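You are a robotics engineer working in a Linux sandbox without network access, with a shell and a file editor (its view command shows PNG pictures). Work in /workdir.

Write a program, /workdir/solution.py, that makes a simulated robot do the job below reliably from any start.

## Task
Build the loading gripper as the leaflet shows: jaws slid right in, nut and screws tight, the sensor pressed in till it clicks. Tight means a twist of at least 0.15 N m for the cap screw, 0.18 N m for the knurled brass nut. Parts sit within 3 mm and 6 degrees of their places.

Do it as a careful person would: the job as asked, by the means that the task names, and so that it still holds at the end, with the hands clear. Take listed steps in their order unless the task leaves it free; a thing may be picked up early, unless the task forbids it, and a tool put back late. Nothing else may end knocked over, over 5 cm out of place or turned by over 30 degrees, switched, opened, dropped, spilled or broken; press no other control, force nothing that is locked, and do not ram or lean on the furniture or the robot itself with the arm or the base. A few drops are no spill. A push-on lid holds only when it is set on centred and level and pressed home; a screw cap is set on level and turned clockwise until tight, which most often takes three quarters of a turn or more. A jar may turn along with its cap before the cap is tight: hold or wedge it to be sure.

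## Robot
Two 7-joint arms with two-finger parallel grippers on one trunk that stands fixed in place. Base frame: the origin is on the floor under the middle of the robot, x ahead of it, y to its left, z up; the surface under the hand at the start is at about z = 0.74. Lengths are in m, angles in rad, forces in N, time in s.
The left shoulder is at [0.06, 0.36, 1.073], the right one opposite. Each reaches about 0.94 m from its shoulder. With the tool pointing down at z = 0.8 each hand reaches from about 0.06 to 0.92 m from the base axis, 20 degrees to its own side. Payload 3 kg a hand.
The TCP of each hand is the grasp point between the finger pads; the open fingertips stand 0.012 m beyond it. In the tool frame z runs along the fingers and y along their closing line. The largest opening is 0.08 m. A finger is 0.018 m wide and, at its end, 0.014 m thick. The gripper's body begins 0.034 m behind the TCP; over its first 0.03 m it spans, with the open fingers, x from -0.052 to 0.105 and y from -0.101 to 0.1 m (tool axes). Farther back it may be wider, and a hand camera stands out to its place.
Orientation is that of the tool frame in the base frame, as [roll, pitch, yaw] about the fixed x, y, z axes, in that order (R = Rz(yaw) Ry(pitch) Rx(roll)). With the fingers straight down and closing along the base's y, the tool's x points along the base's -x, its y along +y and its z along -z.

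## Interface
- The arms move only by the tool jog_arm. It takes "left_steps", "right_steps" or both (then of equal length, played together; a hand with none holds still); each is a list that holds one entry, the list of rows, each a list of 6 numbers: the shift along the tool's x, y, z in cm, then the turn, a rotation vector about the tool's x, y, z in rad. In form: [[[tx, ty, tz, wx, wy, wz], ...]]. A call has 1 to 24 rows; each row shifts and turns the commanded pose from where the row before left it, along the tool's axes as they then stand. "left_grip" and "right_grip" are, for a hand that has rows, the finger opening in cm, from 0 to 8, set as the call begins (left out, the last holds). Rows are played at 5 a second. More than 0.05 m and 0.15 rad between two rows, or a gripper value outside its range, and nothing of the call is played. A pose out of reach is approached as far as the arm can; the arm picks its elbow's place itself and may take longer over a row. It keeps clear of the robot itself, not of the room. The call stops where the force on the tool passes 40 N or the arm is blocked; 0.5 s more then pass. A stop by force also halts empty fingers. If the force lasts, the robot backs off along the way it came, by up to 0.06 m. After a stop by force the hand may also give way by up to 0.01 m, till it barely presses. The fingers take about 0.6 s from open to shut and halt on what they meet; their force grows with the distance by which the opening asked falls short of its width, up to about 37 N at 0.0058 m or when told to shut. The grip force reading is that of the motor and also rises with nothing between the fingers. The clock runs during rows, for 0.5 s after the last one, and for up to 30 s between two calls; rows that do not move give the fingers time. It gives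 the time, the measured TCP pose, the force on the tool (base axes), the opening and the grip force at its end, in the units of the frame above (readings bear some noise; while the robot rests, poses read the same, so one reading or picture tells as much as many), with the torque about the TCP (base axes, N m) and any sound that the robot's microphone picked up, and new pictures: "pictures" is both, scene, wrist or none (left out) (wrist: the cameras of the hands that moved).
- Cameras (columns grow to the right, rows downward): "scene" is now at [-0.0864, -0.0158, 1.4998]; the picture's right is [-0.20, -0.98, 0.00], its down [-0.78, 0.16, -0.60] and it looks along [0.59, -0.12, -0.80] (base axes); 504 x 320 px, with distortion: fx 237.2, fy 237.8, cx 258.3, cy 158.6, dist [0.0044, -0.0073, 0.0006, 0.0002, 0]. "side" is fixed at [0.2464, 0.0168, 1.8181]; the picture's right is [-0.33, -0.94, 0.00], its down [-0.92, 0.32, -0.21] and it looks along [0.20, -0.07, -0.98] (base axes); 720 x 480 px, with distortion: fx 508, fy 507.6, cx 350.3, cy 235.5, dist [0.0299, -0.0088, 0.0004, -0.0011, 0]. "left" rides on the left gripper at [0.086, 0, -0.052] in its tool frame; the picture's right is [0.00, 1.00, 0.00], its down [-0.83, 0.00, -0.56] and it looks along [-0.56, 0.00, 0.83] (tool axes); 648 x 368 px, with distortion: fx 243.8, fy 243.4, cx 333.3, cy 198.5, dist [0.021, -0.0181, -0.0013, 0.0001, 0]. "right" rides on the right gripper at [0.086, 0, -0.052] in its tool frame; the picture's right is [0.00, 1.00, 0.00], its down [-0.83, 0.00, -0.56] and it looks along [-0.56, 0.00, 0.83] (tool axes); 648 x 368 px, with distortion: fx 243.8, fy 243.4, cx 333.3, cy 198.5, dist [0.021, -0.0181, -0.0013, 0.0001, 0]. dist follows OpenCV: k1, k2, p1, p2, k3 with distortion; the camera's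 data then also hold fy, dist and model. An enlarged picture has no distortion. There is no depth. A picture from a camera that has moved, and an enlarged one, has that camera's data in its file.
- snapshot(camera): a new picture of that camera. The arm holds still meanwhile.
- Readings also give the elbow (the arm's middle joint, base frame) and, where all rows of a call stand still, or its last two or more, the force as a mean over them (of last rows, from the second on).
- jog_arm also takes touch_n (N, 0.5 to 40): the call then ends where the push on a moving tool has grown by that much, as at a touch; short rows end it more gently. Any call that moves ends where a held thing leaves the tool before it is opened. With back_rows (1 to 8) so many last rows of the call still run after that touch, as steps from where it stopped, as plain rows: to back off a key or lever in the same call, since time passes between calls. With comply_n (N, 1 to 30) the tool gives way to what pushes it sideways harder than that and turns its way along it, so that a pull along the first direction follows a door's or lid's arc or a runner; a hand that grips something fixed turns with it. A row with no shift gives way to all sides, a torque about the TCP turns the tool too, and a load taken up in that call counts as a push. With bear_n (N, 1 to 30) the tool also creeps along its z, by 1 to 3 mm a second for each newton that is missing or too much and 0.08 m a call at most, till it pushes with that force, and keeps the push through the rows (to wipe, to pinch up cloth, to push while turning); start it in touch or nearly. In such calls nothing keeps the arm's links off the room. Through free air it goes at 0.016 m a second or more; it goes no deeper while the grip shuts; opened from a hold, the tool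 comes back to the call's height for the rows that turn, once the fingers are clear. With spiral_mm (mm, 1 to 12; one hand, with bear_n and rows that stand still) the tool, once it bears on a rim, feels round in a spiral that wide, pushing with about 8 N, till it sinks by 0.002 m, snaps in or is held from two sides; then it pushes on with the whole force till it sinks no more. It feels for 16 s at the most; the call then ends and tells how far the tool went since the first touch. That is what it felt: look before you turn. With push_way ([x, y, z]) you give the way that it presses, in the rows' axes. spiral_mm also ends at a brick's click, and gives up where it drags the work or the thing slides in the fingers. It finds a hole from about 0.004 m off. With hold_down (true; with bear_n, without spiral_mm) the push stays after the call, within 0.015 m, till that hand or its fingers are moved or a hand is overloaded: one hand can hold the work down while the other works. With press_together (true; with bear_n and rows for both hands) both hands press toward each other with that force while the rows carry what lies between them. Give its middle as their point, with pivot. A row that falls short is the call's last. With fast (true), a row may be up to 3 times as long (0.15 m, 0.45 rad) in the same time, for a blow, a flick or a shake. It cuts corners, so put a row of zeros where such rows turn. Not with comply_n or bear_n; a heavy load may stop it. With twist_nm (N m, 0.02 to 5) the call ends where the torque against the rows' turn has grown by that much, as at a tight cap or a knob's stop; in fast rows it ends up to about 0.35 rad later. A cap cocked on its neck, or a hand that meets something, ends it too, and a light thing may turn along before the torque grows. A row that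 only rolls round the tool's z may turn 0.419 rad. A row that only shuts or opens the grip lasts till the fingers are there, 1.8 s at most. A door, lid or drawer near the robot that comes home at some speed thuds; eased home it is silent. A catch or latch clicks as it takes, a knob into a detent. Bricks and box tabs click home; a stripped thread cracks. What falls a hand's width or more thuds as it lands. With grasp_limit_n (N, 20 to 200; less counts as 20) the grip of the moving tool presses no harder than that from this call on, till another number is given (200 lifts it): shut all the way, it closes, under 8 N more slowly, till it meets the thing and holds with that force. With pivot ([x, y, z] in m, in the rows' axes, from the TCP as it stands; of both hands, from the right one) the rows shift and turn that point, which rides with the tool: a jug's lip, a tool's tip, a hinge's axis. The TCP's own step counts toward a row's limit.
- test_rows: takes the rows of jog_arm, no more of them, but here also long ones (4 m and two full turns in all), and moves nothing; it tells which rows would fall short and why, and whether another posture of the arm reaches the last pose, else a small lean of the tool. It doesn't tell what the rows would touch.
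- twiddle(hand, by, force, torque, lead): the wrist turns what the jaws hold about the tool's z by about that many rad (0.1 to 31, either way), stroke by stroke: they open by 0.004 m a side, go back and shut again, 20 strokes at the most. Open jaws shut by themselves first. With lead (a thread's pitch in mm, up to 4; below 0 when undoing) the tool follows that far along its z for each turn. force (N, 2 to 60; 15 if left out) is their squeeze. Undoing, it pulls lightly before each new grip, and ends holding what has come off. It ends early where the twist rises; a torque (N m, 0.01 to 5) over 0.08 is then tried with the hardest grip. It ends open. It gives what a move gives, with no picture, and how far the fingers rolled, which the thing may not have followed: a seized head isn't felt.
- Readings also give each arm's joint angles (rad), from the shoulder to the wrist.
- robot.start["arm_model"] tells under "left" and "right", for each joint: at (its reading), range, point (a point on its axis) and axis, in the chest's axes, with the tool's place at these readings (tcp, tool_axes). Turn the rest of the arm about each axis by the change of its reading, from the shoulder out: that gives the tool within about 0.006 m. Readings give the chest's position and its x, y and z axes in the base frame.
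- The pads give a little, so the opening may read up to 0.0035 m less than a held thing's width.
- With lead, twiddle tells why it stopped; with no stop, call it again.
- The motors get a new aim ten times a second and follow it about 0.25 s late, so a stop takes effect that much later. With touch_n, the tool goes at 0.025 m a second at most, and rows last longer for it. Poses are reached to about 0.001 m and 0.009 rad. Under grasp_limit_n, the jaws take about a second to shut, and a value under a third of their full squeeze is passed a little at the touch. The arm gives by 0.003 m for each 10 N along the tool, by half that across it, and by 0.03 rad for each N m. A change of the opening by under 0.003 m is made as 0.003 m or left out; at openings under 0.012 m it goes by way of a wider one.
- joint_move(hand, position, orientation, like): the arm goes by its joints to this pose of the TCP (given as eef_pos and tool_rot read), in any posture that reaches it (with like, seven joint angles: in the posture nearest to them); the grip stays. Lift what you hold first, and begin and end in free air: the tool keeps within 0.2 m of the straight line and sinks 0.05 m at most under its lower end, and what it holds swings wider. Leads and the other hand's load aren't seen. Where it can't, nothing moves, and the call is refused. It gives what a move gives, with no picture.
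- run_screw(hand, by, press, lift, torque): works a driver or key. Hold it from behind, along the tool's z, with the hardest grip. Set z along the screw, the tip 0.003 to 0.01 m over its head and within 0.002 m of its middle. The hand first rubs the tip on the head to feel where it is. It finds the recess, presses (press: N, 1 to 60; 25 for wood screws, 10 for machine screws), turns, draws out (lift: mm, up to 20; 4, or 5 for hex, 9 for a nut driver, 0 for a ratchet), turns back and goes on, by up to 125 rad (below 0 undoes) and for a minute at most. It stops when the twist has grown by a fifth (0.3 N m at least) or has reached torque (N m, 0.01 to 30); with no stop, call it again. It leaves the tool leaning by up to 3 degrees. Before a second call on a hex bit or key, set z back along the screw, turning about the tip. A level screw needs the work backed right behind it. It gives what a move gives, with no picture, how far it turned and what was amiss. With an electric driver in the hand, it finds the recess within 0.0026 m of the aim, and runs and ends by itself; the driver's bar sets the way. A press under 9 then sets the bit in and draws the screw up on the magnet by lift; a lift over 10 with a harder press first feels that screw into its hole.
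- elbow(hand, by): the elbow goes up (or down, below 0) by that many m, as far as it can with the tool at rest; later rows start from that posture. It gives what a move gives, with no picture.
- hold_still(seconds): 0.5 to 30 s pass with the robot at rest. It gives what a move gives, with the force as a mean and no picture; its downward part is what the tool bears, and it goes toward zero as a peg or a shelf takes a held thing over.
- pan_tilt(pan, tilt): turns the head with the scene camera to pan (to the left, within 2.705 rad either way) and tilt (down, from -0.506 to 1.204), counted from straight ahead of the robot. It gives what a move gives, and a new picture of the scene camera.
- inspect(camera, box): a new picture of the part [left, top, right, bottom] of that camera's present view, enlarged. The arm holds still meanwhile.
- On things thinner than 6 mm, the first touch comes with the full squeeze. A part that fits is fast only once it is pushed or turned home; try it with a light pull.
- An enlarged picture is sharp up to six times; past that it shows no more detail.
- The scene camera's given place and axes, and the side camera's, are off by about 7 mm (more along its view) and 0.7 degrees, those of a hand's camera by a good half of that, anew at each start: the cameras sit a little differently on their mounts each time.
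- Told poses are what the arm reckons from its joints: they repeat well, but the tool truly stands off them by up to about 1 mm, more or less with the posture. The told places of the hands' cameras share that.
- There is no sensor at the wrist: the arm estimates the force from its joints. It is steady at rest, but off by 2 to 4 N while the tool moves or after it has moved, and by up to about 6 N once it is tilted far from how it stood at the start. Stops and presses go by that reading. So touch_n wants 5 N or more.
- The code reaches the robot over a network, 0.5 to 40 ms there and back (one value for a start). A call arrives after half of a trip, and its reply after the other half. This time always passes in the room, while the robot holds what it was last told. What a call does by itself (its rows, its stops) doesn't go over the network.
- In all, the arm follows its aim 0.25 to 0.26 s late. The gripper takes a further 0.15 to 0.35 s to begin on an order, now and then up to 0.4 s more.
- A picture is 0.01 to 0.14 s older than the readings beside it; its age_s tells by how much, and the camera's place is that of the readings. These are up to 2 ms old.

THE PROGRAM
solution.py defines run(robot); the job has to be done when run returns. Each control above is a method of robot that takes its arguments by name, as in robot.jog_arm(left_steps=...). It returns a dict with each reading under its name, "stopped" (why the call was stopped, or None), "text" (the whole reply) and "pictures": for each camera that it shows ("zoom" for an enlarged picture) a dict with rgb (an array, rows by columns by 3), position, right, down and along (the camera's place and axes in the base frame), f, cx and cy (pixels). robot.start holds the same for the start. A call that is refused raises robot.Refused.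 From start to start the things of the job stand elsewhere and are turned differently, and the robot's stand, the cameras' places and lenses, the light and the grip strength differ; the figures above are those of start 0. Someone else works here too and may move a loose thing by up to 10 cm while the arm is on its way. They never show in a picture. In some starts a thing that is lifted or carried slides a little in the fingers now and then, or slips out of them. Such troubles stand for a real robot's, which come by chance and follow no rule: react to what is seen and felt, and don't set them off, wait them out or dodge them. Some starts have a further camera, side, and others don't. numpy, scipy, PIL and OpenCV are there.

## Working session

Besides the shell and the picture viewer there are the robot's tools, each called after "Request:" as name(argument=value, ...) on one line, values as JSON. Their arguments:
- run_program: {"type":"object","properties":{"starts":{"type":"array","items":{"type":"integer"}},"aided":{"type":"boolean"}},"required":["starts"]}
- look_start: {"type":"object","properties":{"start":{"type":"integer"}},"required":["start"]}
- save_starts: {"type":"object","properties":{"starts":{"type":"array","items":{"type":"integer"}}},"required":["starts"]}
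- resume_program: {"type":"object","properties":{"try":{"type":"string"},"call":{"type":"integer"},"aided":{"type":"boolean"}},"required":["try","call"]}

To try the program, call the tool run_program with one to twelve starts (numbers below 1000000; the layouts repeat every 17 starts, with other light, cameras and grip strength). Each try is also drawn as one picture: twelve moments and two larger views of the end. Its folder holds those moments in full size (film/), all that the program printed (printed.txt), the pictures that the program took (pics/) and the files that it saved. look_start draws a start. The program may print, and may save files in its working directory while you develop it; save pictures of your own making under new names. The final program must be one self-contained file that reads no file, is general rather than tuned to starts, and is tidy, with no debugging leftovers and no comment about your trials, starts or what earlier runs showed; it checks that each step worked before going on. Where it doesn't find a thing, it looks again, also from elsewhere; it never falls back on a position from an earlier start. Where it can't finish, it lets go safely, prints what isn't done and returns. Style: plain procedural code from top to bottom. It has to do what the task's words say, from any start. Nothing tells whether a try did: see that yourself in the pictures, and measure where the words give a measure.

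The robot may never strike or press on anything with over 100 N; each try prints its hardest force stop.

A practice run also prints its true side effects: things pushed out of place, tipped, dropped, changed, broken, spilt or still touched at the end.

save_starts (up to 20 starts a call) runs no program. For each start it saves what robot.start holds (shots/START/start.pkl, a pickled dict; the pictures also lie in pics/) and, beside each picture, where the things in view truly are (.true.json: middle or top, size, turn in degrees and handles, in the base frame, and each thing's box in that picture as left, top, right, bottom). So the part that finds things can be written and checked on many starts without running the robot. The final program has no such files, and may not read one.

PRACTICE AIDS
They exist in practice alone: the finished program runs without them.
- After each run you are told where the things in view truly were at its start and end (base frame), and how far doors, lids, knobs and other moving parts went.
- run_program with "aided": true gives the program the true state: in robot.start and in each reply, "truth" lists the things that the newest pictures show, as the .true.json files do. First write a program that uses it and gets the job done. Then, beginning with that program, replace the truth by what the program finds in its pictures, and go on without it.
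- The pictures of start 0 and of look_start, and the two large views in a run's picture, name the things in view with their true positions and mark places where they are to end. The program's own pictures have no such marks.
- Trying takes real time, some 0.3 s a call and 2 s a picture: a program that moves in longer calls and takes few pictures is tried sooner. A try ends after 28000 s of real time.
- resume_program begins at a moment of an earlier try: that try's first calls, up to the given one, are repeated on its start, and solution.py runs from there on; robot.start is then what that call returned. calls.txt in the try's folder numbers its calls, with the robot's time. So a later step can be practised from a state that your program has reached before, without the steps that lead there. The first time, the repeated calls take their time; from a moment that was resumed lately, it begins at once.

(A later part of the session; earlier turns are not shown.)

```bash
cd /workdir; cat src/40_arm.py src/45_room.py; cat dev/debug.py dev/env.py dev/sub.py dev/build.sh
```

```text
# ---------------------------------------------------------------- the arms

HANDS = ('left', 'right')
SIDE = {'left': 1, 'right': -1}
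DOWN = np.diag([-1.0, 1.0, -1.0, 1.0])
STILL = [0.0] * 6
state = {}


class Trouble(Exception):
    """A step went wrong in a way that another go may mend."""


class Refusal(Trouble):
    """The robot did not take an order, and nothing has moved."""


def call(name, **arguments):
    """Every order to the robot goes through here, so that a thing that leaves the fingers is noticed at once."""
    try:
        reply = getattr(state['robot'], name)(**arguments)
    except state['robot'].Refused as refusal:
        raise Refusal(f'the robot refused {name}: {refusal}')
    if 'left_eef_pos' in reply:
        state['now'] = reply
    state['sounds'] += ''.join(line for line in reply['text'].splitlines() if line.startswith('heard'))
    state['at rest'] = name in ('inspect', 'hold_still')
    for hand in [hand for hand in state['held'] if reading(hand, 'width') < 2.5 * MM]:
        thing, hold = state['held'].pop(hand)
        thing['pose'] = tool(hand) @ hold
        forget(thing)
        raise Trouble(f'the {thing["kind"]} slipped out of the {hand} hand')
    return reply


def reading(hand, name):
    return np.array(state['now'][f'{hand}_{name}'])


def tool(hand):
    pose = shift(*reading(hand, 'eef_pos'))
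    pose[:3, :3] = Rotation.from_euler('xyz', reading(hand, 'tool_rot')).as_matrix()
    return pose


def chain(hand, joints):
    """Tool poses, joint axes and joint places for rows of joint angles."""
    model = state['start']['arm_model'][hand]
    frame = np.tile(np.array(state['start']['chest axes']).T, (len(joints), 1, 1))
    origin = np.tile(state['start']['chest position'], (len(joints), 1))
    axes, places = [], []
    for axis, point, angle in zip(unit(np.array(model['axis'])), np.array(model['point']), (joints - model['at']).T):
        axes.append(frame @ axis)
        places.append(frame @ point + origin)
        skew = np.cross(np.eye(3), axis)
        frame = frame @ (np.eye(3) + np.sin(angle)[:, None, None] * skew + (1 - np.cos(angle))[:, None, None] * (skew @ skew))
        origin = places[-1] - frame @ point
    poses = np.tile(np.eye(4), (len(joints), 1, 1))
    poses[:, :3, :3] = frame @ np.array(model['tool_axes']).T
    poses[:, :3, 3] = frame @ model['tcp'] + origin
    return poses, np.stack(axes, 1), np.stack(places, 1)


def joint_range(hand):
    low, high = np.array(state['start']['arm_model'][hand]['range']).T
    low[3] = 0.62  # short of the stretched elbow
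    return low, high


def postures(hand, poses, seeds=None, rounds=36):
    """Elbow-up joint angles for the poses, and how far each stays from the joints' ends (below 0: out of reach)."""
    low, high = joint_range(hand)
    if seeds is None:
        shoulder = chain(hand, np.zeros((1, 7)))[2][0, 0]
        wrist = poses[:, :3, 3] - 0.2 * poses[:, :3, 2] - shoulder
        bearing = np.arctan2(wrist[:, 1], wrist[:, 0])
        upright = Rotation.from_rotvec(unit(np.cross(poses[:, :3, 2], -Z))
                                       * np.arccos(np.clip(-poses[:, 2, 2], -1, 1))[:, None]).apply(poses[:, :3, 1])
        roll = SIDE[hand] * (np.arctan2(-upright[:, 0], upright[:, 1]) - bearing)
        seeds = np.tile([0, 0.3, 0, 1.9, 0, 0.95, 0], (len(poses), 1))
        seeds[:, 0] = -SIDE[hand] * bearing
        seeds[:, 6] = wrap(roll - (low[6] + high[6]) / 2) + (low[6] + high[6]) / 2
    joints = np.clip(seeds, low, high)
    for i in range(rounds):
        now, axes, places = chain(hand, joints)
        spin = Rotation.from_matrix(poses[:, :3, :3] @ now[:, :3, :3].transpose(0, 2, 1)).as_rotvec()
        miss = np.c_[poses[:, :3, 3] - now[:, :3, 3], 0.3 * spin]
        slopes = np.concatenate([np.cross(axes, now[:, None, :3, 3] - places), 0.3 * axes], 2)
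        inverse = slopes @ np.linalg.inv(slopes.transpose(0, 2, 1) @ slopes + 1e-4 * np.eye(6))
        wish = np.maximum(low + 0.5 - joints, 0) - np.maximum(joints - high + 0.5, 0) - joints * [0, 0, 0.2, 0, 0.04, 0, 0]
        wish = wish[..., None] * (i < rounds - 7)
        step = (inverse @ (miss[..., None] - slopes.transpose(0, 2, 1) @ wish) + wish)[..., 0]
        joints = np.clip(joints + step / np.maximum(1, np.abs(step).max(1, keepdims=True) / 0.35), low, high)
    margin = np.minimum(joints - low, high - joints).min(1)
    return joints, np.where(np.linalg.norm(miss, axis=1) < 1 * MM, margin, -1.0)


def jog(hand, rows, opening=None, **options):
    """Plays rows of (shift in m, turn in rad) until one is stopped, and keeps track of the commanded pose."""
    if opening is not None:
        options[f'{hand}_grip'] = float(np.clip(opening * 100, 0, 8))
    pivot = shift(*options.get('pivot', ()))
    for row in rows:
        state['aim'][hand] = state['aim'][hand] @ pivot @ nudge(row) @ inv(pivot)
    rows = (np.array(rows, float) * [100, 100, 100, 1, 1, 1]).tolist()
    for i in range(0, len(rows), 24):
        reply = call('jog_arm', **{f'{hand}_steps': [rows[i:i + 24]]}, **options)
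        cut = reply['stopped'] or 'out of reach' in reply['text']
        if cut or 'bear_n' in options:
            state['aim'][hand] = tool(hand)
        if cut:
            break
    return reply


def rows_to(start, target, speed):
    """Rows along a straight line at about this speed (m/s)."""
    six = gap(start, target)
    n = max(1, int(np.ceil(max(np.linalg.norm(six[:3]) / min(speed / 5, 0.048), np.linalg.norm(six[3:]) / 0.14))))
    return [np.r_[turn(-six[3:] * i / n)[:3, :3] @ six[:3], six[3:]] / n for i in range(n)]


def move(hand, target, speed=0.15, **options):
    return jog(hand, rows_to(state['aim'][hand], target, speed), **options)


def rolls(angle, step, axis=Z):
    """Rows that turn the tool about an axis of its own."""
    n = max(1, int(np.ceil(abs(angle) / (step if axis is Z else min(step, 0.14)))))
    return [np.r_[0, 0, 0, axis * angle / n]] * n


def joint_move(hand, pose, joints, splits=2):
    """Goes to the pose by the joints; a way that the robot finds too wide is taken in halves."""
    angles = Rotation.from_matrix(pose[:3, :3]).as_euler('xyz')
    try:
        reply = call('joint_move', hand=hand, position=pose[:3, 3].tolist(), orientation=angles.tolist(), like=joints.tolist())
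    except Refusal:
        note('REFUSED', reading(hand, 'joint angles'), joints, tool(hand)[:3, 3], pose[:3, 3])
        if not splits:
            raise
        halfway = (reading(hand, 'joint angles') + joints) / 2
        joint_move(hand, chain(hand, halfway[None])[0][0], halfway, splits - 1)
        return joint_move(hand, pose, joints, splits - 1)
    if np.linalg.norm(gap(tool(hand), pose)[:3]) > 10 * MM:
        raise Trouble(f'a move fell short: {reply["stopped"]}')
    state['aim'][hand] = pose


# ---------------------------------------------------------------- the hand cameras

def hand_camera(hand, pose=None):
    """The unenlarged view from this tool pose, without a picture."""
    picture = state['start']['pictures'][hand]
    return {'camera': (tool(hand) if pose is None else pose) @ state['mount'][hand], 'f': picture['f'],
            'centre': np.array([picture['cx'], picture['cy']]), 'size': np.array(picture['rgb'].shape[1::-1])}


def photograph(hand, box):
    if not state['at rest']:
        call('hold_still', seconds=0.5)  # pictures are older than the readings, so the arm has to have settled
    picture = call('inspect', camera=hand, box=[int(round(edge)) for edge in box])['pictures']['zoom']
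    view = make_view(picture)
    view.update(hand=hand, tool=tool(hand), opening=float(reading(hand, 'width')), camera=tool(hand) @ state['mount'][hand])
    return view


def zoom_on(hand, points, margin):
    """An enlarged picture that holds these points with a margin (m) round them."""
    whole = hand_camera(hand)
    pixels = project(whole, points)
    pad = margin * whole['f'] / np.linalg.norm(np.mean(points, 0) - whole['camera'][:3, 3])
    low = np.clip(pixels.min(0) - pad, 0, whole['size'])
    high = np.clip(pixels.max(0) + pad, 0, whole['size'])
    half = whole['size'] / 2 * np.clip(((high - low) / whole['size']).max(), 1 / 6, 1)
    middle = np.clip((low + high) / 2, half, whole['size'] - half)
    return photograph(hand, np.r_[middle - half, middle + half])


def begin(robot):
    state.update(robot=robot, start=robot.start, now=robot.start, table=0.74, things=[], mount={}, aim={}, held={}, wood={}, sounds='', spin=0.0, doubted=[],
                 lost=[{'kind': kind, 'near': None} for kind in KINDS for _ in range(KINDS[kind][0])])
    for hand in HANDS:
        state['aim'][hand] = tool(hand)
        state['mount'][hand] = inv(tool(hand)) @ make_view(robot.start['pictures'][hand])['camera']


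# ---------------------------------------------------------------- keeping clear of things
# The room is a relief in cells of 1 mm, widened by each of the margins; the hand is a cloud of points.

MARGINS = (1, 3, 6, 14)
RELIEF_CORNER, RELIEF_SIZE = np.array([0.0, -0.9]), (1400, 1800)
HAND_BOXES = [((-22, 22), (-104, 104), (-66, -32)), ((-30, 30), (-104, 104), (-102, -66)), ((-55, -28), (-18, 18), (-84, -44)),
              ((68, 109), (-17, 17), (-84, -46)), ((30, 80), (-17, 17), (-96, -66)), ((-44, 44), (-44, 44), (-200, -102)),
              ((-25, 25), (44, 92), (-152, -108))]


def finger_boxes(inner, outer):
    """The space that the fingers take between two openings (m), in mm."""
    near, far = inner / 2 / MM, outer / 2 / MM
    return [box for side in (-1, 1) for box in (((-9, 9), sorted((side * near, side * (far + 14.5))), (-6, 12)),
                                                ((-11, 11), sorted((side * (near + 6), side * (far + 27))), (-34, -6)))]


def box_points(boxes, step):
    clouds = []
    for box in boxes:
        grid = np.stack(np.meshgrid(*(np.linspace(a, b, int((b - a) / step) + 2) for a, b in box)), -1).reshape(-1, 3)
        clouds.append(grid[(np.isclose(grid, np.min(box, 1)) | np.isclose(grid, np.max(box, 1))).any(1)] * MM)
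    return np.vstack(clouds)


PALM_POINTS = np.vstack([box_points(HAND_BOXES[:5], 10), box_points(HAND_BOXES[5:], 22)])


def hand_solid(view):
    """The hand as a thing that hides others in its own camera's picture."""
    shape = new_shape()
    for box in finger_boxes(view['opening'], view['opening'] + 2 * MM) + HAND_BOXES[:1]:
        add_box(shape, *box, 'black')
    return finish(shape), view['tool']


def relief_patch(thing):
    """The thing's corner cell and its heights over the table in tenths of a mm."""
    if thing.get('patch', (None,))[0] is not thing['pose']:
        shape, pose = SHAPES[thing['kind']], thing['pose']
        spread = (apply(pose, shape['corners'])[:, :2] - RELIEF_CORNER) / MM
        low, high = np.maximum(spread.min(0).astype(int), 0), np.minimum(spread.max(0).astype(int) + 2, RELIEF_SIZE)
        cells = np.stack(np.meshgrid(*map(np.arange, low, high), indexing='ij'), -1) * MM + RELIEF_CORNER - pose[:2, 3]
        heights = np.zeros(cells.shape[:2])
        for solid in shape['solids']:
            normals = solid['planes'][:, :3] @ pose[:3, :3].T
            rise = np.where(np.abs(normals[:, 2]) < 1e-6, 1e-6, normals[:, 2])
            levels = -(cells @ normals[:, :2].T + solid['planes'][:, 3]) / rise
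            top, bottom = levels[..., rise > 0].min(-1), levels[..., rise < 0].max(-1)
            heights = np.maximum(heights, np.where(top >= bottom, top + pose[2, 3] - state['table'], 0))
        thing['patch'] = (pose, low, np.uint16(heights / MM * 10))
    return thing['patch'][1:]


def relief(without=None):
    heights = np.zeros(RELIEF_SIZE, np.uint16)
    for thing in state['things']:
        if thing is not without and thing['at'] != 'hand':
            (i, j), patch = relief_patch(thing)
            window = heights[i:i + patch.shape[0], j:j + patch.shape[1]]
            np.maximum(window, patch, out=window)
    return [cv2.dilate(heights, cv2.getStructuringElement(cv2.MORPH_ELLIPSE, (2 * m + 1, 2 * m + 1))) for m in MARGINS]


def headroom(reliefs, points):
    """How far the lowest of each row of points stays over each of the reliefs."""
    i, j = np.moveaxis(np.clip(np.rint((points[..., :2] - RELIEF_CORNER) / MM).astype(int), 0, np.array(RELIEF_SIZE) - 1), -1, 0)
    return np.stack([(points[..., 2] - state['table'] - heights[i, j] * (MM / 10)).min(-1) for heights in reliefs], -1)


def carried(poses, points):
    return points @ poses[:, :3, :3].transpose(0, 2, 1) + poses[:, None, :3, 3]


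def arm_points(hand, joints):
    """Points round the wrist and under the forearm."""
    places = chain(hand, joints)[2]
    balls = np.stack([places[:, 6], places[:, 5], (2 * places[:, 5] + places[:, 3]) / 3], 1)
    around = 0.07 * unit(np.array([(x, y, z) for x in (-1, 0, 1) for y in (-1, 0, 1) for z in (-1, 0)], float))
    return (balls[:, :, None] + around).reshape(len(joints), -1, 3)


def clear_between(hand, start, end, reliefs):
    """Whether hand, arm and load keep well clear on the way from one posture to another."""
    joints = np.linspace(start, end, 3 + int(np.abs(end - start).max() / 0.04))
    cloud = [PALM_POINTS, box_points(finger_boxes(0, 0.08), 10)]
    if hand in state['held']:
        thing, hold = state['held'][hand]
        cloud.append(apply(hold, SHAPES[thing['kind']]['corners']))
    points = np.concatenate([carried(chain(hand, joints)[0], np.vstack(cloud)), arm_points(hand, joints)], 1)
    room = headroom(reliefs[-1:], points)[:, 0]
    return room.min() >= min(20 * MM, room[0] - 2 * MM, room[-1] - 2 * MM) and room[len(room) // 2] > 8 * MM


def parking(hand):
    return shift(0.36, 0.47 * SIDE[hand], state['table'] + 0.34) @ DOWN


def travel(hand, pose, joints=None):
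    """Takes the hand to a pose in free air, over whatever is in the way. The other hand makes room."""
    other = HANDS[hand == 'left']
    if not np.allclose(pose, parking(hand)) and np.linalg.norm(gap(tool(other), parking(other))[:3]) > 0.05:
        travel(other, parking(other))
    joints, margin = postures(hand, pose[None], None if joints is None else joints[None])
    if margin[0] < 0:
        raise Trouble(f'the {hand} hand cannot reach there')
    reliefs, here, now = relief(), tool(hand), reading(hand, 'joint angles')
    routes = [[]]
    for height, back in ((0.21, 0), (0.28, 0), (0.35, 0), (0.35, 0.12)):
        first, last = (shift(-back, 0, max(0, state['table'] + height - end[2, 3])) @ end for end in (here, pose))
        routes += [[(first, now)], [(last, joints[0])], [(first, now), (last, joints[0])]]
    for route in sorted(routes, key=len):
        stops = [(stop, *postures(hand, stop[None], seed[None])) for stop, seed in route] + [(pose, joints, margin)]
        path = [now] + [angles[0] for _, angles, _ in stops]
        if all(m[0] >= 0 for _, _, m in stops) and all(clear_between(hand, a, b, reliefs) for a, b in zip(path, path[1:])):
            for stop, angles, _ in stops:
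                joint_move(hand, stop, angles[0])
            return
    raise Trouble(f'the {hand} hand has no clear way there')


import pickle, time
np.set_printoptions(precision=3, suppress=True, linewidth=200)
LOG = open('log.txt', 'w')
def note(*a):
    print(f"[{state['now'].get('clock', 0):.0f} c{state.get('calls', 0)}]", *a, file=LOG, flush=True)
def keep(name, data):
    slim = lambda vs: [{k: v for k, v in w.items() if k in ('rgb', 'camera', 'f', 'centre', 'hand', 'tool', 'opening', 'noise')} for w in vs]
    if name == 'survey': data = [slim(vs) for vs in data]
    if name.startswith('look'): data = slim(data)
    name = name.replace(' ', '_')
    pickle.dump((data, {k: v for k, v in state.items() if k not in ('robot', 'now')}, list(TRUTH.values())), open(name + '.pkl', 'wb'))
TRUTH = {}
plain_call = call
def call(name, **a):
    try: r = plain_call(name, **a)
    except Trouble as e:
        if 'refused' not in str(e): state['calls'] = state.get('calls', 0) + 1; say('DROP ' + name, HANDS[min((0, 1), key=lambda h: reading(HANDS[h], 'width'))], state['now'])
        raise
    state['calls'] = state.get('calls', 0) + 1
    if r.get('stopped') and 'as much as was asked' not in r['stopped']: note('STOP', name, r['stopped'])
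    if 'heard' in r['text']: note('HEARD', [l for l in r['text'].splitlines() if 'heard' in l])
    for t in r.get('truth', []): TRUTH[(t['name'], tuple(t['centre']))] = t
    return r
def show(view, shape, pose, others=()):
    im = (255 * (view['rgb'][..., ::-1] / 255) ** 0.8).astype(np.uint8).copy()
    p, t = seen_edges(view, shape, pose, others)
    if len(p):
        px, n, o, s = find_edges(view, pose, p, t, 3); m, w = choose_edges(o, s, 1.0)
        for (u, v), mm, ww in zip(px, m, w):
            cv2.circle(im, (int(u * 16), int(v * 16)), 14, (0, 255, 0) if abs(mm) < 1.5 and ww > .1 else (255, 0, 255), -1, cv2.LINE_AA, 4)
    cv2.imwrite(f"s{state['calls']:04d}.jpg", im)
    pickle.dump(({k: v for k, v in view.items() if k in ('rgb', 'camera', 'f', 'centre', 'hand', 'tool', 'opening')}, [k for k in SHAPES if SHAPES[k] is shape][0], pose,
                 [(t['kind'], t['pose'], t['at']) for t in state['things']], {h: (t['kind'], p) for h, (t, p) in state['held'].items()}), open(f"s{state['calls']:04d}.pkl", 'wb'))
def checkpoint(name):
    note('CHECKPOINT', name); keep(name, None)
def resume(robot, f):
    d, st, tr = pickle.load(open(f, 'rb')); state.update(st, robot=robot, now=robot.start); state['at rest'] = False; state.setdefault('sounds', ''); state.setdefault('spin', 0.0); state.setdefault('doubted', []); [t.update(pose=squared(t['pose'])) for t in state['things']]; state.setdefault('aim', {h: tool(h) for h in HANDS})

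def say(tag,h,r):
    note(tag,(tool(h)[:3,3]/MM).round(1),round(heading(tool(h))/DEG),'lean',round(np.arccos(min(1,-tool(h)[2,2]))/DEG,1),'F',reading(h,'force'),'T',reading(h,'torque'),'w',reading(h,'width'),reading(h,'grip_force'),
         [l for l in r['text'].splitlines() if not l.startswith(('left_','right_','chest','head','clock','left j','right j'))])
import sys,glob,pickle,time,json,os
for f in sorted(glob.glob('/workdir/src/[0-9]*.py')): exec(compile(open(f).read(),f,'exec'))
np.set_printoptions(precision=3,suppress=True,linewidth=170)
NAMES={'base jaw':'jaw','gripper finger':'finger','bronze ring':'ring','blue buffer':'buffer','pusher star':'star','cap screw':'screw','knurled brass nut':'nut','green sensor':'sensor','screw rack':'rack','key stand':'key'}
def survey(n):
    f=sorted(glob.glob(f'/workdir/runs/*_start{n}/survey.pkl'))[-1]
    o,t=pickle.load(open(f,'rb')); vs=[]
    for s in o:
        v=make_view(s['pic']); v.update(hand=s['hand'],tool=s['tool'],opening=0.08); vs.append(v)
    return vs,[(NAMES[x['name']],np.array(x['centre']),x) for x in t if x['name'] in NAMES]
def save(ims,cols,W=None,name='a'):
    if W: ims=[cv2.resize(i,(W,i.shape[0]*W//i.shape[1]),interpolation=cv2.INTER_AREA if W<i.shape[1] else cv2.INTER_CUBIC) for i in ims]
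    H=max(i.shape[0] for i in ims); Wm=max(i.shape[1] for i in ims); ims=[cv2.copyMakeBorder(i,0,H-i.shape[0],0,Wm-i.shape[1],0) for i in ims]
    while len(ims)%cols: ims.append(np.zeros_like(ims[0]))
    cv2.imwrite(f'/workdir/v/{name}.png',np.vstack([np.hstack(ims[i:i+cols]) for i in range(0,len(ims),cols)]))
def overlay(view,items,z=2,others=()):
    im=cv2.resize((255*(view['rgb'][...,::-1]/255)**0.8).astype(np.uint8),None,fx=z,fy=z,interpolation=cv2.INTER_CUBIC)
    for shape,pose in items:
        p,t=seen_edges(view,shape,pose,others)
        if len(p):
            px,n,o,s=find_edges(view,pose,p,t,3); m,w=choose_edges(o,s,1.0)
            for (u,v),mm,ww in zip(px,m,w):
                cv2.circle(im,(int(((u+.5)*z-.5)*16),int(((v+.5)*z-.5)*16)),12,(0,255,0) if abs(mm)<1.5 and ww>.1 else (255,0,255),-1,cv2.LINE_AA,4)
    return im
def note(*a): print(*a)
def keep(*a): pass
def restore(f):
    d,st,tr=pickle.load(open(f,'rb')); state.update(st); state['now']=st['start']; state.setdefault('doubted',[]); return d,tr
def prep(v):
    w=make_view(dict(rgb=v['rgb'],right=X,down=Y,along=Z,position=Z,f=v['f'],cx=0,cy=0)); w.update(v); return w
def shot(f):
    v,kind,pose,things,held=pickle.load(open(f,'rb')); v=prep(v)
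    near=min([t for t in things if t[0]==kind],key=lambda t:np.linalg.norm((t[1]-pose)[:3,3])+(t[2]!='hand')*(v['hand'] in held and held[v['hand']][0]==kind))
    others=[hand_solid(v)]+[(SHAPES[k],p if a!='hand' else v['tool']@held[v['hand']][1]) for k,p,a in things if p is not near[1] and (a!='hand' or v['hand'] in held)]
    return v,kind,pose,others,near[2]
def topdown(extra=(),box=(0.25,0.95,-0.55,0.55),z=0.75):
    r=np.zeros(RELIEF_SIZE,np.uint16)
    for t in state['things']:
        if t['at']!='hand':
            (i,j),p=relief_patch(t); w=r[i:i+p.shape[0],j:j+p.shape[1]]; np.maximum(w,p,out=w)
    im=cv2.applyColorMap(np.uint8(np.clip(r/1300*255,0,255)),cv2.COLORMAP_TURBO); im[r==0]=255
    for pts,c in extra:
        for p in pts:
            i,j=((p[:2]-RELIEF_CORNER)/MM).astype(int); cv2.circle(im,(int(j),int(i)),1,c,-1)
    a,b=((np.array([box[0],box[2]])-RELIEF_CORNER)/MM).astype(int),((np.array([box[1],box[3]])-RELIEF_CORNER)/MM).astype(int)
    return cv2.resize(im[a[0]:b[0],a[1]:b[1]][::-1,::-1],None,fx=z,fy=z,interpolation=cv2.INTER_AREA)
def sub(f,a,b):
    f='/workdir/src/'+[x for x in __import__('os').listdir('/workdir/src') if x.startswith(f)][0]
    s=open(f).read(); assert s.count(a)==1,(f,a,s.count(a)); open(f,'w').write(s.replace(a,b))
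def redef(f,name,new):
    import re,os
    f='/workdir/src/'+[x for x in os.listdir('/workdir/src') if x.startswith(f)][0]
    s=open(f).read(); m=re.search(r'^def '+name+r'\(.*?(?=^\S|\Z)(?<=\n)',s[:],re.S|re.M)
    i=m.start(); j=re.compile(r'\n\n\n|\Z').search(s,i).start()
    tail=s[j:] if j<len(s) else '\n'
    s=s[:i]+new.strip('\n')+tail if new.strip() else s[:i]+tail.lstrip('\n')
    open(f,'w').write(s)
#!/bin/bash
# build.sh [dev files...]: joins the sources into solution.py
cd /workdir; cat src/[0-9]*.py "$@" > solution.py; python3 -c "import ast;ast.parse(open('/workdir/solution.py').read())"
```

View /workdir/runs/040_start11/film.png

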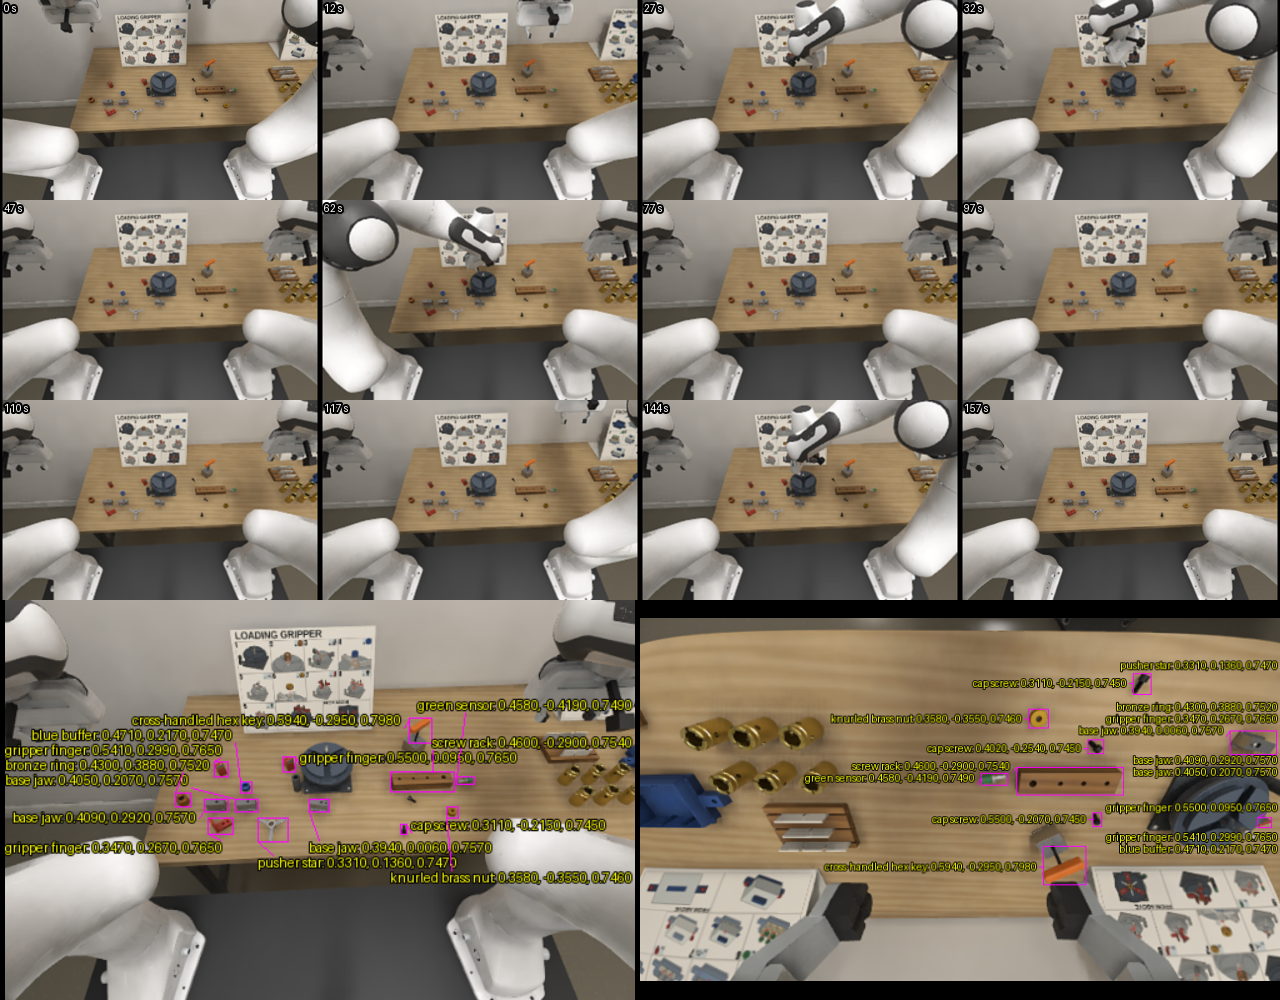

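```bash
cd /workdir; cat runs/040_start11/calls.txt | cut -c1-220 | sed -n 18,50p; python3 - <<'E'
import cv2,numpy as np
fs=[24,28,31,35,38,43,47,50,54,57]
import os
fs=[f for f in sorted(os.listdir('runs/040_start11/pics')) if f.endswith('zoom.png')]
print(fs)
ims=[cv2.resize(cv2.imread('runs/040_start11/pics/'+f),(432,246)) for f in fs[:15]]
cv2.imwrite('v/a.png',np.vstack([np.hstack(ims[i:i+3]) for i in range(0,15,3)]))
E
```

```text
18 26.7 s joint_move
19 27.7 s hold_still
20 27.8 s inspect
21 30.9 s joint_move
22 31.9 s hold_still
23 31.9 s inspect
24 34.0 s joint_move
25 35.0 s hold_still
26 35.0 s inspect
27 38.0 s joint_move
28 39.1 s hold_still
29 39.1 s inspect
30 41.3 s joint_move
31 42.3 s hold_still
32 42.3 s inspect
33 46.8 s joint_move
34 50.1 s joint_move
35 51.1 s hold_still
36 51.2 s inspect
37 54.3 s joint_move
38 55.4 s hold_still
39 55.4 s inspect
40 57.5 s joint_move
41 58.5 s hold_still
42 58.5 s inspect
43 61.6 s joint_move
44 62.6 s hold_still
45 62.6 s inspect
46 64.8 s joint_move
47 65.8 s hold_still
48 65.9 s inspect
49 70.9 s joint_move
50 71.9 s hold_still
['005_zoom.png', '008_zoom.png', '013_zoom.png', '016_zoom.png', '020_zoom.png', '024_zoom.png', '028_zoom.png', '031_zoom.png', '035_zoom.png', '038_zoom.png', '043_zoom.png', '047_zoom.png', '050_zoom.png', '054_zoom.png', '057_zoom.png', '061_zoom.png', '064_zoom.png', '069_zoom.png', '073_zoom.png', '076_zoom.png', '081_zoom.png', '085_zoom.png', '088_zoom.png', '093_zoom.png', '097_zoom.png', '100_zoom.png', '104_zoom.png', '107_zoom.png', '111_zoom.png', '114_zoom.png', '118_zoom.png']
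```

View /workdir/v/a.png

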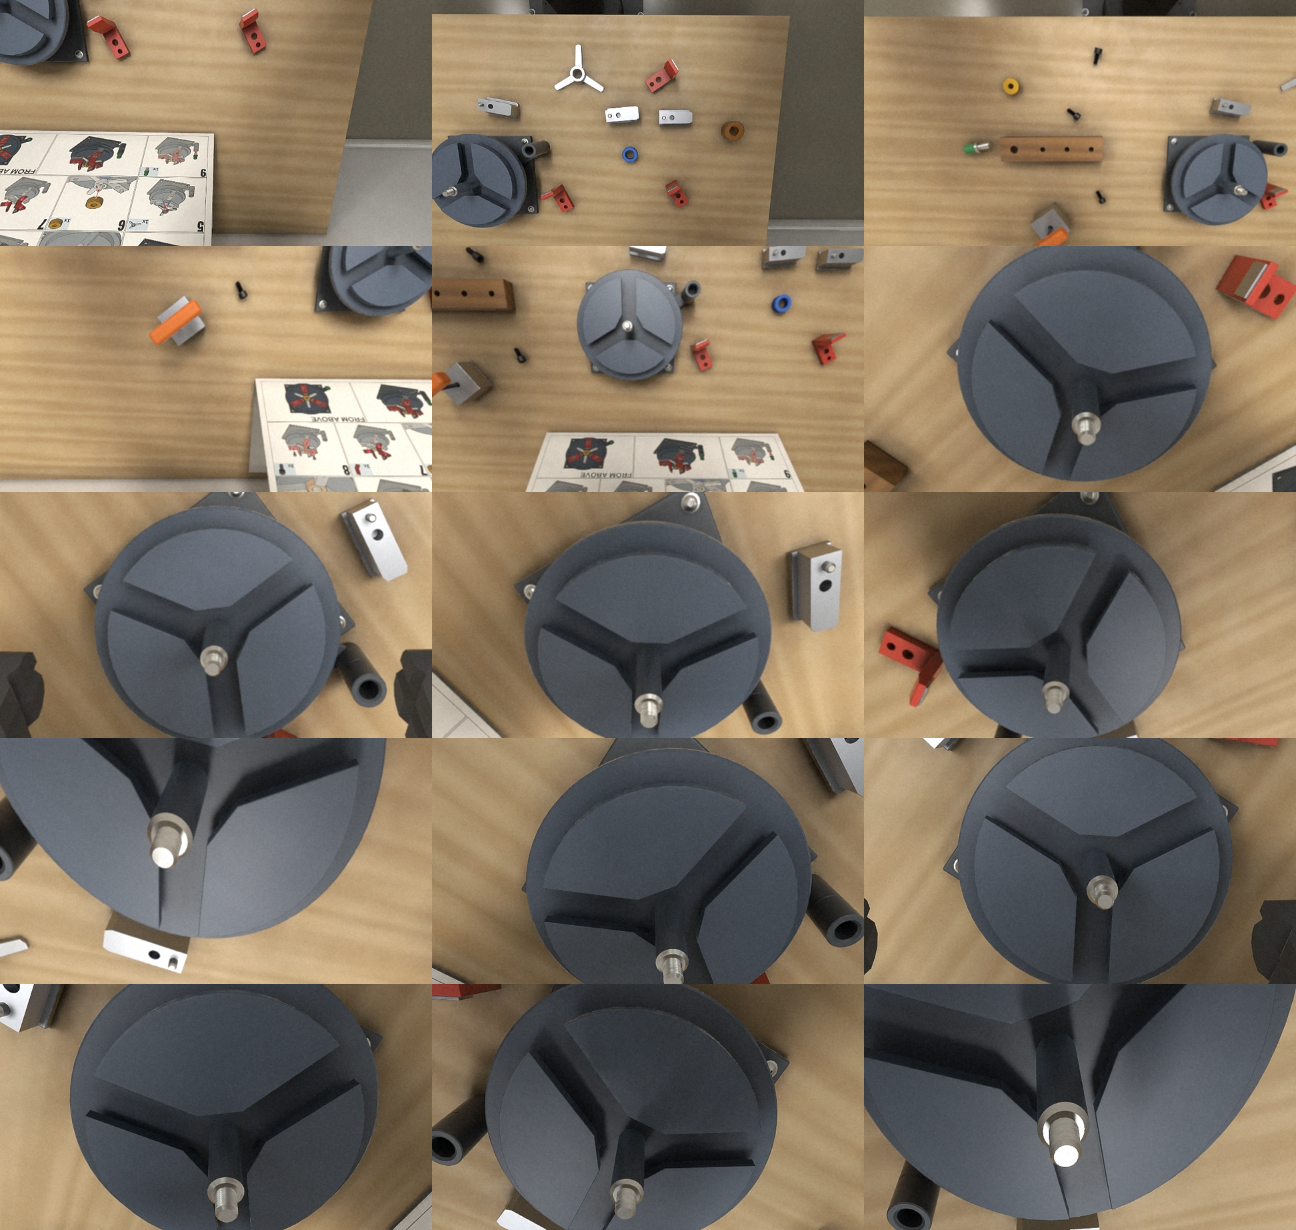

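```bash
cd /workdir; cat src/55_plan.py
```

```text
# ---------------------------------------------------------------- choosing hand and grip

# Ways to hold each kind: a point on it (mm), the closing line, the width there (mm), the angles (degrees) about that line
# at which the hand may come (above 0: camera uppermost), the places on the pads (x, z in mm) for that point, and a cost.
LEANS, ALL_ROUND = (0, -15, 15, -30, 30, -45, 45), range(-180, 180, 15)
DEEP, TIP = [(0, 4), (0, 7)], [(0, 7), (-4.5, 7.5), (4.5, 7.5)]
HOLDS = {'ring': [((0, 0, 17), Y, 32, LEANS, DEEP, 0), ((0, 0, 12), Y, 32, range(-60, 61, 15), DEEP, 0.5)],
         'buffer': [((0, 0, 7.5), Y, 26, range(-60, 61, 15), [(0, 5.5)] + TIP, 0)],
         'nut': [((0, 0, 6.5), Y, 26.6, range(-60, 61, 15), TIP, 0)],
         'star': [((0, 0, 9.5), Y, 24, (0,), [(0, 8)], 0), ((0, 0, 10), Y, 24, LEANS[1:5], [(-4, 9), (4, 9)], 1.5),
                  ((30, 0, 2.5), Y, 9.6, ALL_ROUND, [(0, 10), (-7, 10), (7, 10)], 2)],
         'jaw': [((0, 0, 22), Y, 18.1, LEANS, [(0, 6)] + TIP[1:], 0), ((12, 0, 22), Y, 18.1, LEANS, [(0, 6)] + TIP[1:], 0.4),
                 ((-12, 0, 22), Y, 18.1, LEANS[:1], [(0, 6)], 0.8), ((0, 0, 15), X, 52, ALL_ROUND, TIP, 1)],
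         'finger': [((-21.5, 0, 36), Y, 22, range(-75, 76, 15), DEEP[:1], 0), ((4, 0, 5.5), Y, 22, LEANS, TIP, 0.5),
                    ((-21.5, 0, 18), Y, 22, ALL_ROUND, TIP, 1), ((-3, 0, 5), X, 46, ALL_ROUND, TIP, 1)],
         'screw': [((0, 0, 21), Y, 13, np.arange(-180, 180, 7.5), [(0, 9), (-3, 9), (3, 9), (-5, 9), (5, 9)], 0),
                   ((0, 0, 12.8), (-0.164, 0, 0.986), 26.2, LEANS[:5], [(0, 8.7), (-5, 9.5), (5, 9.5)], 1)],
         'sensor': [((0, 0, 37), Y, 16, np.arange(-112.5, 113, 7.5), [(0, 3)] + TIP, 0),
                    ((0, 0, 23), Z, 46, LEANS[:5], [(0, 7), (-5, 8), (5, 8)], 1.5)],
         'key': [((0, 0, 95.4), Y, 17.8, (0, -12, -24), [(0, 3)], 0), ((0, 0, 95.4), X, 71.6, (0, 15, 30, 75, 90), [(0, 5.5), (0, 8)], 3),
                 ((0, 0, 66), X, 5.9, ALL_ROUND, TIP + [(-5, 9), (5, 9)], 4), ((16, 0, 95.4), Z, 19.6, ALL_ROUND, [(0, 5.5)], 2),
                 ((-16, 0, 95.4), Z, 19.6, ALL_ROUND, [(0, 5.5)], 2)]}
PLAY = 5 * MM  # between each open finger and the thing
SPINS = [turn(Z * angle * DEG) for angle in range(0, 360, 15)]


def grip_table(grips):
    return dict(zip(('pose', 'width', 'cost'), map(np.array, zip(*grips))))


def make_grips(kind):
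    """Tool poses in the thing's axes that leave the thing itself clear of the hand."""
    grips, shape = [], SHAPES[kind]
    cloud = np.vstack([shape['edges'][:, :3], shape['corners']])
    for point, line, width, angles, spots, cost in HOLDS[kind]:
        line = unit(np.array(line, float))
        square = -Z if abs(line[2]) < 0.5 else np.cross(line, Y)
        boxes = np.array(finger_boxes((width + 0.7) * MM, width * MM + 2 * PLAY) + HAND_BOXES) * MM
        for angle in angles:
            for closing in (line, -line):
                axes, coming = shift(*np.array(point) * MM), apply(turn(closing * angle * DEG), square)
                axes[:3, :3] = np.c_[np.cross(closing, coming), closing, coming]
                for x, z in spots:
                    pose = axes @ shift(-x * MM, 0, -z * MM)
                    local = apply(inv(pose), cloud)[:, None]
                    if not ((local > boxes[..., 0]) & (local < boxes[..., 1])).all(2).any():
                        grips.append((pose, width * MM, cost + 0.05 * abs(x) + 0.03 * z))
    return grip_table(grips)


GRIPS = {kind: make_grips(kind) for kind in HOLDS}


def rough_grip(pose, cloud):
    """Centres the fingers on the points of a thing between them. Returns the tool pose, the width and a cost, or None."""
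    x, y, z = apply(inv(pose), cloud).T
    share = np.mean((np.abs(x) < 8 * MM) & (z > -6 * MM) & (z < 11 * MM))
    if share < 0.035:
        return None
    between = (np.abs(x) < 11 * MM) & (z < 14 * MM)
    low, high = y[between].min(), y[between].max()
    behind, palm = np.c_[x, y - (low + high) / 2, z][z < -29 * MM, None], np.array(HAND_BOXES) * MM
    if high - low > 0.066 or ((behind > palm[..., 0] - 3 * MM) & (behind < palm[..., 1] + 3 * MM)).all(2).any():
        return None
    touched = between & (y < low + 1 * MM), between & (y > high - 1 * MM)
    wedge = abs(sum(x[side].mean() for side in touched))  # it would be squeezed out
    shallow = max(z[side].min() for side in touched)  # a finger would ride over it
    askew = high - low - np.ptp(y[between][np.argsort(np.abs(x[between] - x[between].mean()))[:between.sum() // 3]])  # it would spin
    cost = 0.5 / share ** 0.5 + 60 * abs(x.mean()) + 40 * (high - low) + 150 * askew + 500 * (max(0, wedge - 8 * MM) + max(0, shallow - 6 * MM))
    return pose @ shift(y=(low + high) / 2), np.ceil((high - low) / (2 * MM)) * 2 * MM, cost


def rough_grips(thing):
    """Ways to pinch whatever part of a thing is at hand: good enough to take it out of a tight place."""
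    shape, grips = SHAPES[thing['kind']], []
    cloud = apply(thing['pose'], np.vstack([shape['cloud'], shape['edges'][::4, :3]]))
    for tilt in np.arange(-30, 61, 10) * DEG:
        lowest = state['table'] + 12 * MM * np.cos(tilt) + 9 * MM * abs(np.sin(tilt))
        for height in np.arange(lowest + 1.5 * MM, cloud[:, 2].max() + 9 * MM, 4 * MM):
            for yaw in np.arange(0, 360, 10) * DEG:
                axes, leaning = shift(*cloud.mean(0)[:2], height) @ turn(Z * yaw), turn(Y * tilt) @ DOWN
                grips += [rough_grip(axes @ shift(along * MM) @ leaning, cloud) for along in range(-20, 21, 5)]
    return grip_table([(inv(thing['pose']) @ pose, width, cost) for pose, width, cost in filter(None, grips)])


def alike(kind, pose):
    """All the poses in which the thing looks and works the same."""
    period = KINDS[kind][2]
    if period:
        return [pose @ turn(Z * angle * DEG) for angle in range(0, 360, period)]
    if abs(pose[2, 2]) < 0.9:
        pose = pose @ turn(Z * np.arctan2(pose[2, 1], pose[2, 0]))
    flipped = [pose @ shift(z=2 * SHAPES[kind]['middle'][2]) @ turn(X * np.pi)] if kind in ('ring', 'buffer', 'nut') else []
    return [one @ spin for one in [pose] + flipped for spin in SPINS]


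def site(poses, lifts=(0,), **more):
    """A place where a thing is taken or left.

    lifts: heights over it (mm) at which the thing may be let go; sweep: other poses, relative to the thing's, that the hand
    passes there; tilt: how far the hand may lean; centred: whether the thing's axis has to be the tool's; on: the thing that takes it;
    entry: how far it goes into or over that; above: from how much higher the two are measured; at: what it then counts as;
    cost: how much other places are preferred."""
    return {'poses': np.array(poses), 'lifts': lifts, 'sweep': [np.eye(4)], 'tilt': 77 * DEG, 'centred': False, 'above': 0.045, 'cost': 0, **more}


def crowding(poses, widths, reliefs):
    """A cost for how near the hand comes to other things in each pose; endless where it would touch."""
    costs = np.zeros(len(poses))
    for width in set(widths):
        rows = np.flatnonzero(widths == width)
        fingers = headroom(reliefs, carried(poses[rows], box_points(finger_boxes(width, width + 2 * PLAY), 3))) > 0.45 * MM
        costs[rows] = np.array([np.inf, 2, 0.8, 0.25, 0])[fingers.sum(1)]
    rows = np.flatnonzero(np.isfinite(costs))
    palm = headroom(reliefs[1:], carried(poses[rows], PALM_POINTS))
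    costs[rows] += np.where(palm[:, 0] < 0.5 * MM, np.inf, np.clip(1 - palm[:, 1] / (8 * MM), 0, 2) + 0.4 * (palm[:, 2] < 8 * MM))
    return costs


def hover_over(pose):
    return raised(pose, max(0.06, state['table'] + 0.19 - pose[2, 3]))


def rate(grips, place, reliefs, hands=HANDS):
    """For each hand and grip: the cost of holding the thing at that place, the thing's pose then, and the joint angles."""
    count, tools = len(grips['pose']), place['poses'][:, None] @ grips['pose']
    fit = (tools[..., 2, 2] < -np.cos(place['tilt'])) & (np.abs(tools[..., 2, 1]) < 0.2)
    if 'entry' in place:  # the camera has to see where the thing is to go
        under = -Z * (place['entry'] + place['above']) - grips['pose'][:, :3, 3]
        fit &= np.sum(under * grips['pose'][:, :3, 0], axis=1) < state['mount']['left'][0, 3]
    if place['centred']:
        aside = np.linalg.norm(np.cross(grips['pose'][:, :3, 3], grips['pose'][:, :3, 2]), axis=1)
        fit &= (grips['pose'][:, 2, 2] < -np.cos(3 * DEG)) & (aside < 2.5 * MM)
    ways, rows = np.nonzero(fit)
    poses, costs = place['poses'][ways], np.full(len(rows), np.inf)
    for lift in place['lifts']:
        todo = np.flatnonzero(~np.isfinite(costs))
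        poses[todo] = raised(place['poses'][ways[todo]], lift * MM)
        costs[todo] = 0.08 * lift + np.max([crowding(poses[todo] @ step @ grips['pose'][rows[todo]], grips['width'][rows[todo]],
                                                     reliefs) for step in place['sweep']], axis=0)
    tilts = np.arccos(np.clip(-tools[ways, rows, 2, 2], -1, 1))
    costs += place['cost'] + grips['cost'][rows] / 2 + 0.5 * tilts + 1.1 * tilts ** 2
    best = {'cost': np.full((2, count), np.inf), 'pose': np.zeros((2, count, 4, 4)), 'joints': np.zeros((2, count, 7)), 'site': place}
    for h, hand in enumerate(HANDS):
        free = np.flatnonzero(np.isfinite(costs))
        if hand not in hands or not len(free):
            continue
        held = grips['pose'][rows[free]]
        joints, margin = postures(hand, poses[free] @ held)
        margin = np.minimum(margin, postures(hand, np.array([*map(hover_over, poses[free] @ held)]), joints, 14)[1])
        swept = joints
        for step in place['sweep'][1:]:
            swept, left = postures(hand, poses[free] @ step @ held, swept, 16)
            margin = np.minimum(margin, left)
        margin[headroom(reliefs[-1:], arm_points(hand, joints))[:, 0] < 0] = -1
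        margin[np.linalg.norm((poses[free] - parking(HANDS[1 - h]))[:, :2, 3], axis=1) < 0.26] = -1
        total = np.where(margin < 0.06, np.inf, costs[free] + 3 * np.maximum(0.45 - margin, 0) + 0.08 * np.abs(joints[:, 6] + 0.8))
        for i in np.argsort(-total):
            best['cost'][h, rows[free[i]]], best['pose'][h, rows[free[i]]] = total[i], poses[free[i]]
            best['joints'][h, rows[free[i]]] = joints[i]
    return best


def stand_sites(spins=SPINS[:1]):
    if not things_of('stand'):
        raise Trouble('the key\'s stand is nowhere to be seen')
    pose = placed(state['key at first'], apply(pose_of('stand'), Z * KEY_SEAT * MM))
    return [site([pose @ spin for spin in spins], (0.5,), on=things_of('stand')[0], at='stand', entry=(40 - KEY_SEAT) * MM)]


def upright_sites(thing):
    """The free holes in which the thing can be stood up, to be taken anew."""
    if thing['kind'] == 'key':
        return stand_sites(SPINS) if things_of('stand') and thing['at'] != 'stand' else []
    if thing['kind'] not in ('screw', 'sensor') or thing['at'] == 'rack':
        return []
    return [site(alike(thing['kind'], seat), (0.5, 4, 7, 9, 11), on=rack, at='rack', entry=(RACK_TOP * MM + state['table'] - seat[2, 3]))
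            for rack in things_of('rack') for seat in rack_seats(thing['kind'], rack['pose'])
            if all(np.linalg.norm((other['pose'] - seat)[:2, 3]) > 10 * MM for other in things_of('screw', 'sensor', at='rack'))]


def open_spot(aim, radius, reliefs):
    """A place on the table before the body with room for a thing of that radius, near the aim."""
    room = cv2.distanceTransform(np.uint8(reliefs[0] == 0), cv2.DIST_L2, 3) * MM
    grid = np.stack(np.meshgrid(np.arange(-0.19, 0.03, 0.01), np.arange(-0.32, 0.33, 0.01)), -1).reshape(-1, 2) + pose_of('chuck')[:2, 3]
    room = room[tuple(np.int32((grid - RELIEF_CORNER) / MM).T)] - radius
    return grid[np.argmax(np.minimum(room, 0.06) - 0.2 * np.linalg.norm(grid - aim, axis=1))]


def laying_down(kind, grips):
    """For each grip the best of the leaning hands for laying the thing on its usual face: a cost, the lean, the tool's height."""
    leans = np.array([turn(Y * tilt * DEG) @ DOWN for tilt in range(-45, 76, 5)])
    downs = -leans[:, 2, :3] @ grips[:, :3, :3].transpose(0, 2, 1)
    faces = [apply(turn(rotvec(pose)), unit(np.array(FACES[kind][0], float))) for pose in alike(kind, np.eye(4))]
    amiss = np.arccos(np.clip((downs @ np.transpose(faces)).max(2), -1, 1))
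    thing = (downs @ SHAPES[kind]['corners'].T).max(2) - np.sum(downs * grips[:, None, :3, 3], axis=2)
    hand = (-leans[:, 2, :3] @ np.vstack([PALM_POINTS + (0, 0, 4 * MM), box_points(finger_boxes(0, 0), 99)]).T).max(1) + 1 * MM
    costs = 5 * amiss + 60 * np.maximum(hand - thing, 0)
    return costs.min(1), leans[costs.argmin(1)], hand[costs.argmin(1)]


def leg_to(rating, grips, h, g):
    return {'hand': HANDS[h], 'grip': grips['pose'][g], 'width': grips['width'][g], 'site': rating['site'],
            'to': rating['pose'][h, g], 'to joints': rating['joints'][h, g]}


def leg_from(rating, thing, h, g):
    return {'thing': thing, 'from': rating['pose'][h, g], 'from joints': rating['joints'][h, g]}


def first_cost(thing, grips, reliefs):
    """The rating of the grips where the thing lies; a hand at rest and a grip that has been tried cost more."""
    start = rate(grips, site(alike(thing['kind'], thing['pose']) if grips is GRIPS[thing['kind']] else [thing['pose']]), reliefs)
    start['cost'] += [[0.3 * (np.linalg.norm(gap(tool(hand), parking(hand))[:3]) < 0.05)] for hand in HANDS]
    for hand, tried in thing.get('tried', []):
        start['cost'][HANDS.index(hand)] += 1.5 * (np.linalg.norm((grips['pose'] - tried)[:, :3, :3], axis=(1, 2)) < 0.5)
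    return start


def plan(thing, goals, holes):
    """The first leg of the cheapest way to a goal, directly or by way of one of these holes; or None."""
    grips, reliefs = GRIPS[thing['kind']], relief(thing)
    start = first_cost(thing, grips, reliefs)
    if not np.isfinite(start['cost'].min()) or len(thing.get('tried', [])) > 3:
        return None
    ends = [rate(grips, place, reliefs) for place in goals + holes]
    togo = [0.0] * len(goals) + [3 + min(np.min(hole['cost'] + end['cost']) for end in ends[:len(goals)]) for hole in ends[len(goals):]]
    totals = np.array([start['cost'] + end['cost'] + rest for end, rest in zip(ends, togo)])
    i, h, g = np.unravel_index(totals.argmin(), totals.shape)
    if np.isfinite(totals.min()):
        return {**leg_to(ends[i], grips, h, g), **leg_from(start, thing, h, g), 'cost': totals.min()}


def choose_leg(kind, goals):
    """The first leg for whichever loose thing of this kind is the easiest to bring to a goal, or None."""
    for enough in (6, np.inf):
        legs = [plan(thing, goals, upright_sites(thing) if enough > 6 else []) for thing in things_of(kind) if thing['at'] != 'fitted']
        leg = min(filter(None, legs), key=lambda leg: leg['cost'], default=None)
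        if leg and leg['cost'] < enough:
            note('plan', kind, leg['hand'], 'to', leg['site']['at'], round(leg['cost'], 2), middle_of(leg['thing']),
                 'tilts', [round(np.arccos(min(1, -(leg[e] @ leg['grip'])[2, 2])) / DEG) for e in ('from', 'to')], 'grip', leg['grip'][:3, 3] / MM)
            return leg


def clearing_leg(kind):
    """How to pinch a thing of this kind that lies too badly for a proper grip, or else a part that is in its way."""
    wanted = [middle_of(thing) for thing in things_of(kind) if thing['at'] in ('table', 'rack')]
    parts = [(np.linalg.norm(middle_of(thing) - point), thing) for thing in things_of(*GRIPS, at='table') + things_of(kind, at='rack') for point in wanted]
    for apart, thing in sorted(parts, key=lambda pair: pair[0]):
        if apart < 0.12:
            grips = rough_grips(thing)
            start = first_cost(thing, grips, relief(thing))
            costs = start['cost'] + laying_down(thing['kind'], grips['pose'])[0]
            h, g = np.unravel_index(costs.argmin(), costs.shape)
            if np.isfinite(costs.min()):
                note('clearing', thing['kind'], HANDS[h], round(start['cost'][h, g], 2), round(costs.min(), 2), middle_of(thing), grips['width'][g],
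                     round(np.arccos(min(1, -(thing['pose'] @ grips['pose'][g])[2, 2])) / DEG), np.isfinite(start['cost']).sum())
                return {**leg_to(start, grips, h, g), **leg_from(start, thing, h, g), 'rough': True}
    raise Trouble(f'no hand can take a {kind} to its place')


def onward_leg(hand, goals):
    """The leg for a thing as it sits in the hand: to a goal, else to a hole from which it can be taken anew; or None."""
    thing, hold = state['held'][hand]
    grips, reliefs = grip_table([(inv(hold), reading(hand, 'width') + 0.5 * MM, 0)]), relief()
    for places in (goals, upright_sites(thing)):
        best = min((rate(grips, place, reliefs, [hand]) for place in places), key=lambda rating: rating['cost'].min(), default=None)
        if best and np.isfinite(best['cost'].min()):
            note('onward', thing['kind'], hand, 'to', best['site']['at'], round(best['cost'].min(), 2))
            return leg_to(best, grips, HANDS.index(hand), 0)


def go_over(poses, height, width=0.0, without=None, hands=HANDS, **more):
    """Takes the hand that does it most easily to that height over one of these tool poses. Returns the hand and the pose."""
    rating = rate(grip_table([(np.eye(4), width, 0)]), site(poses, **more), relief(without), hands)
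    costs = rating['cost'][:, 0] + [0.5 * (np.linalg.norm(gap(tool(hand), parking(hand))[:3]) < 0.05) for hand in HANDS]
    if not np.isfinite(costs.min()):
        raise Trouble('no hand can get there')
    h = costs.argmin()
    travel(HANDS[h], raised(rating['pose'][h, 0], height), rating['joints'][h, 0])
    return HANDS[h], rating['pose'][h, 0]
```

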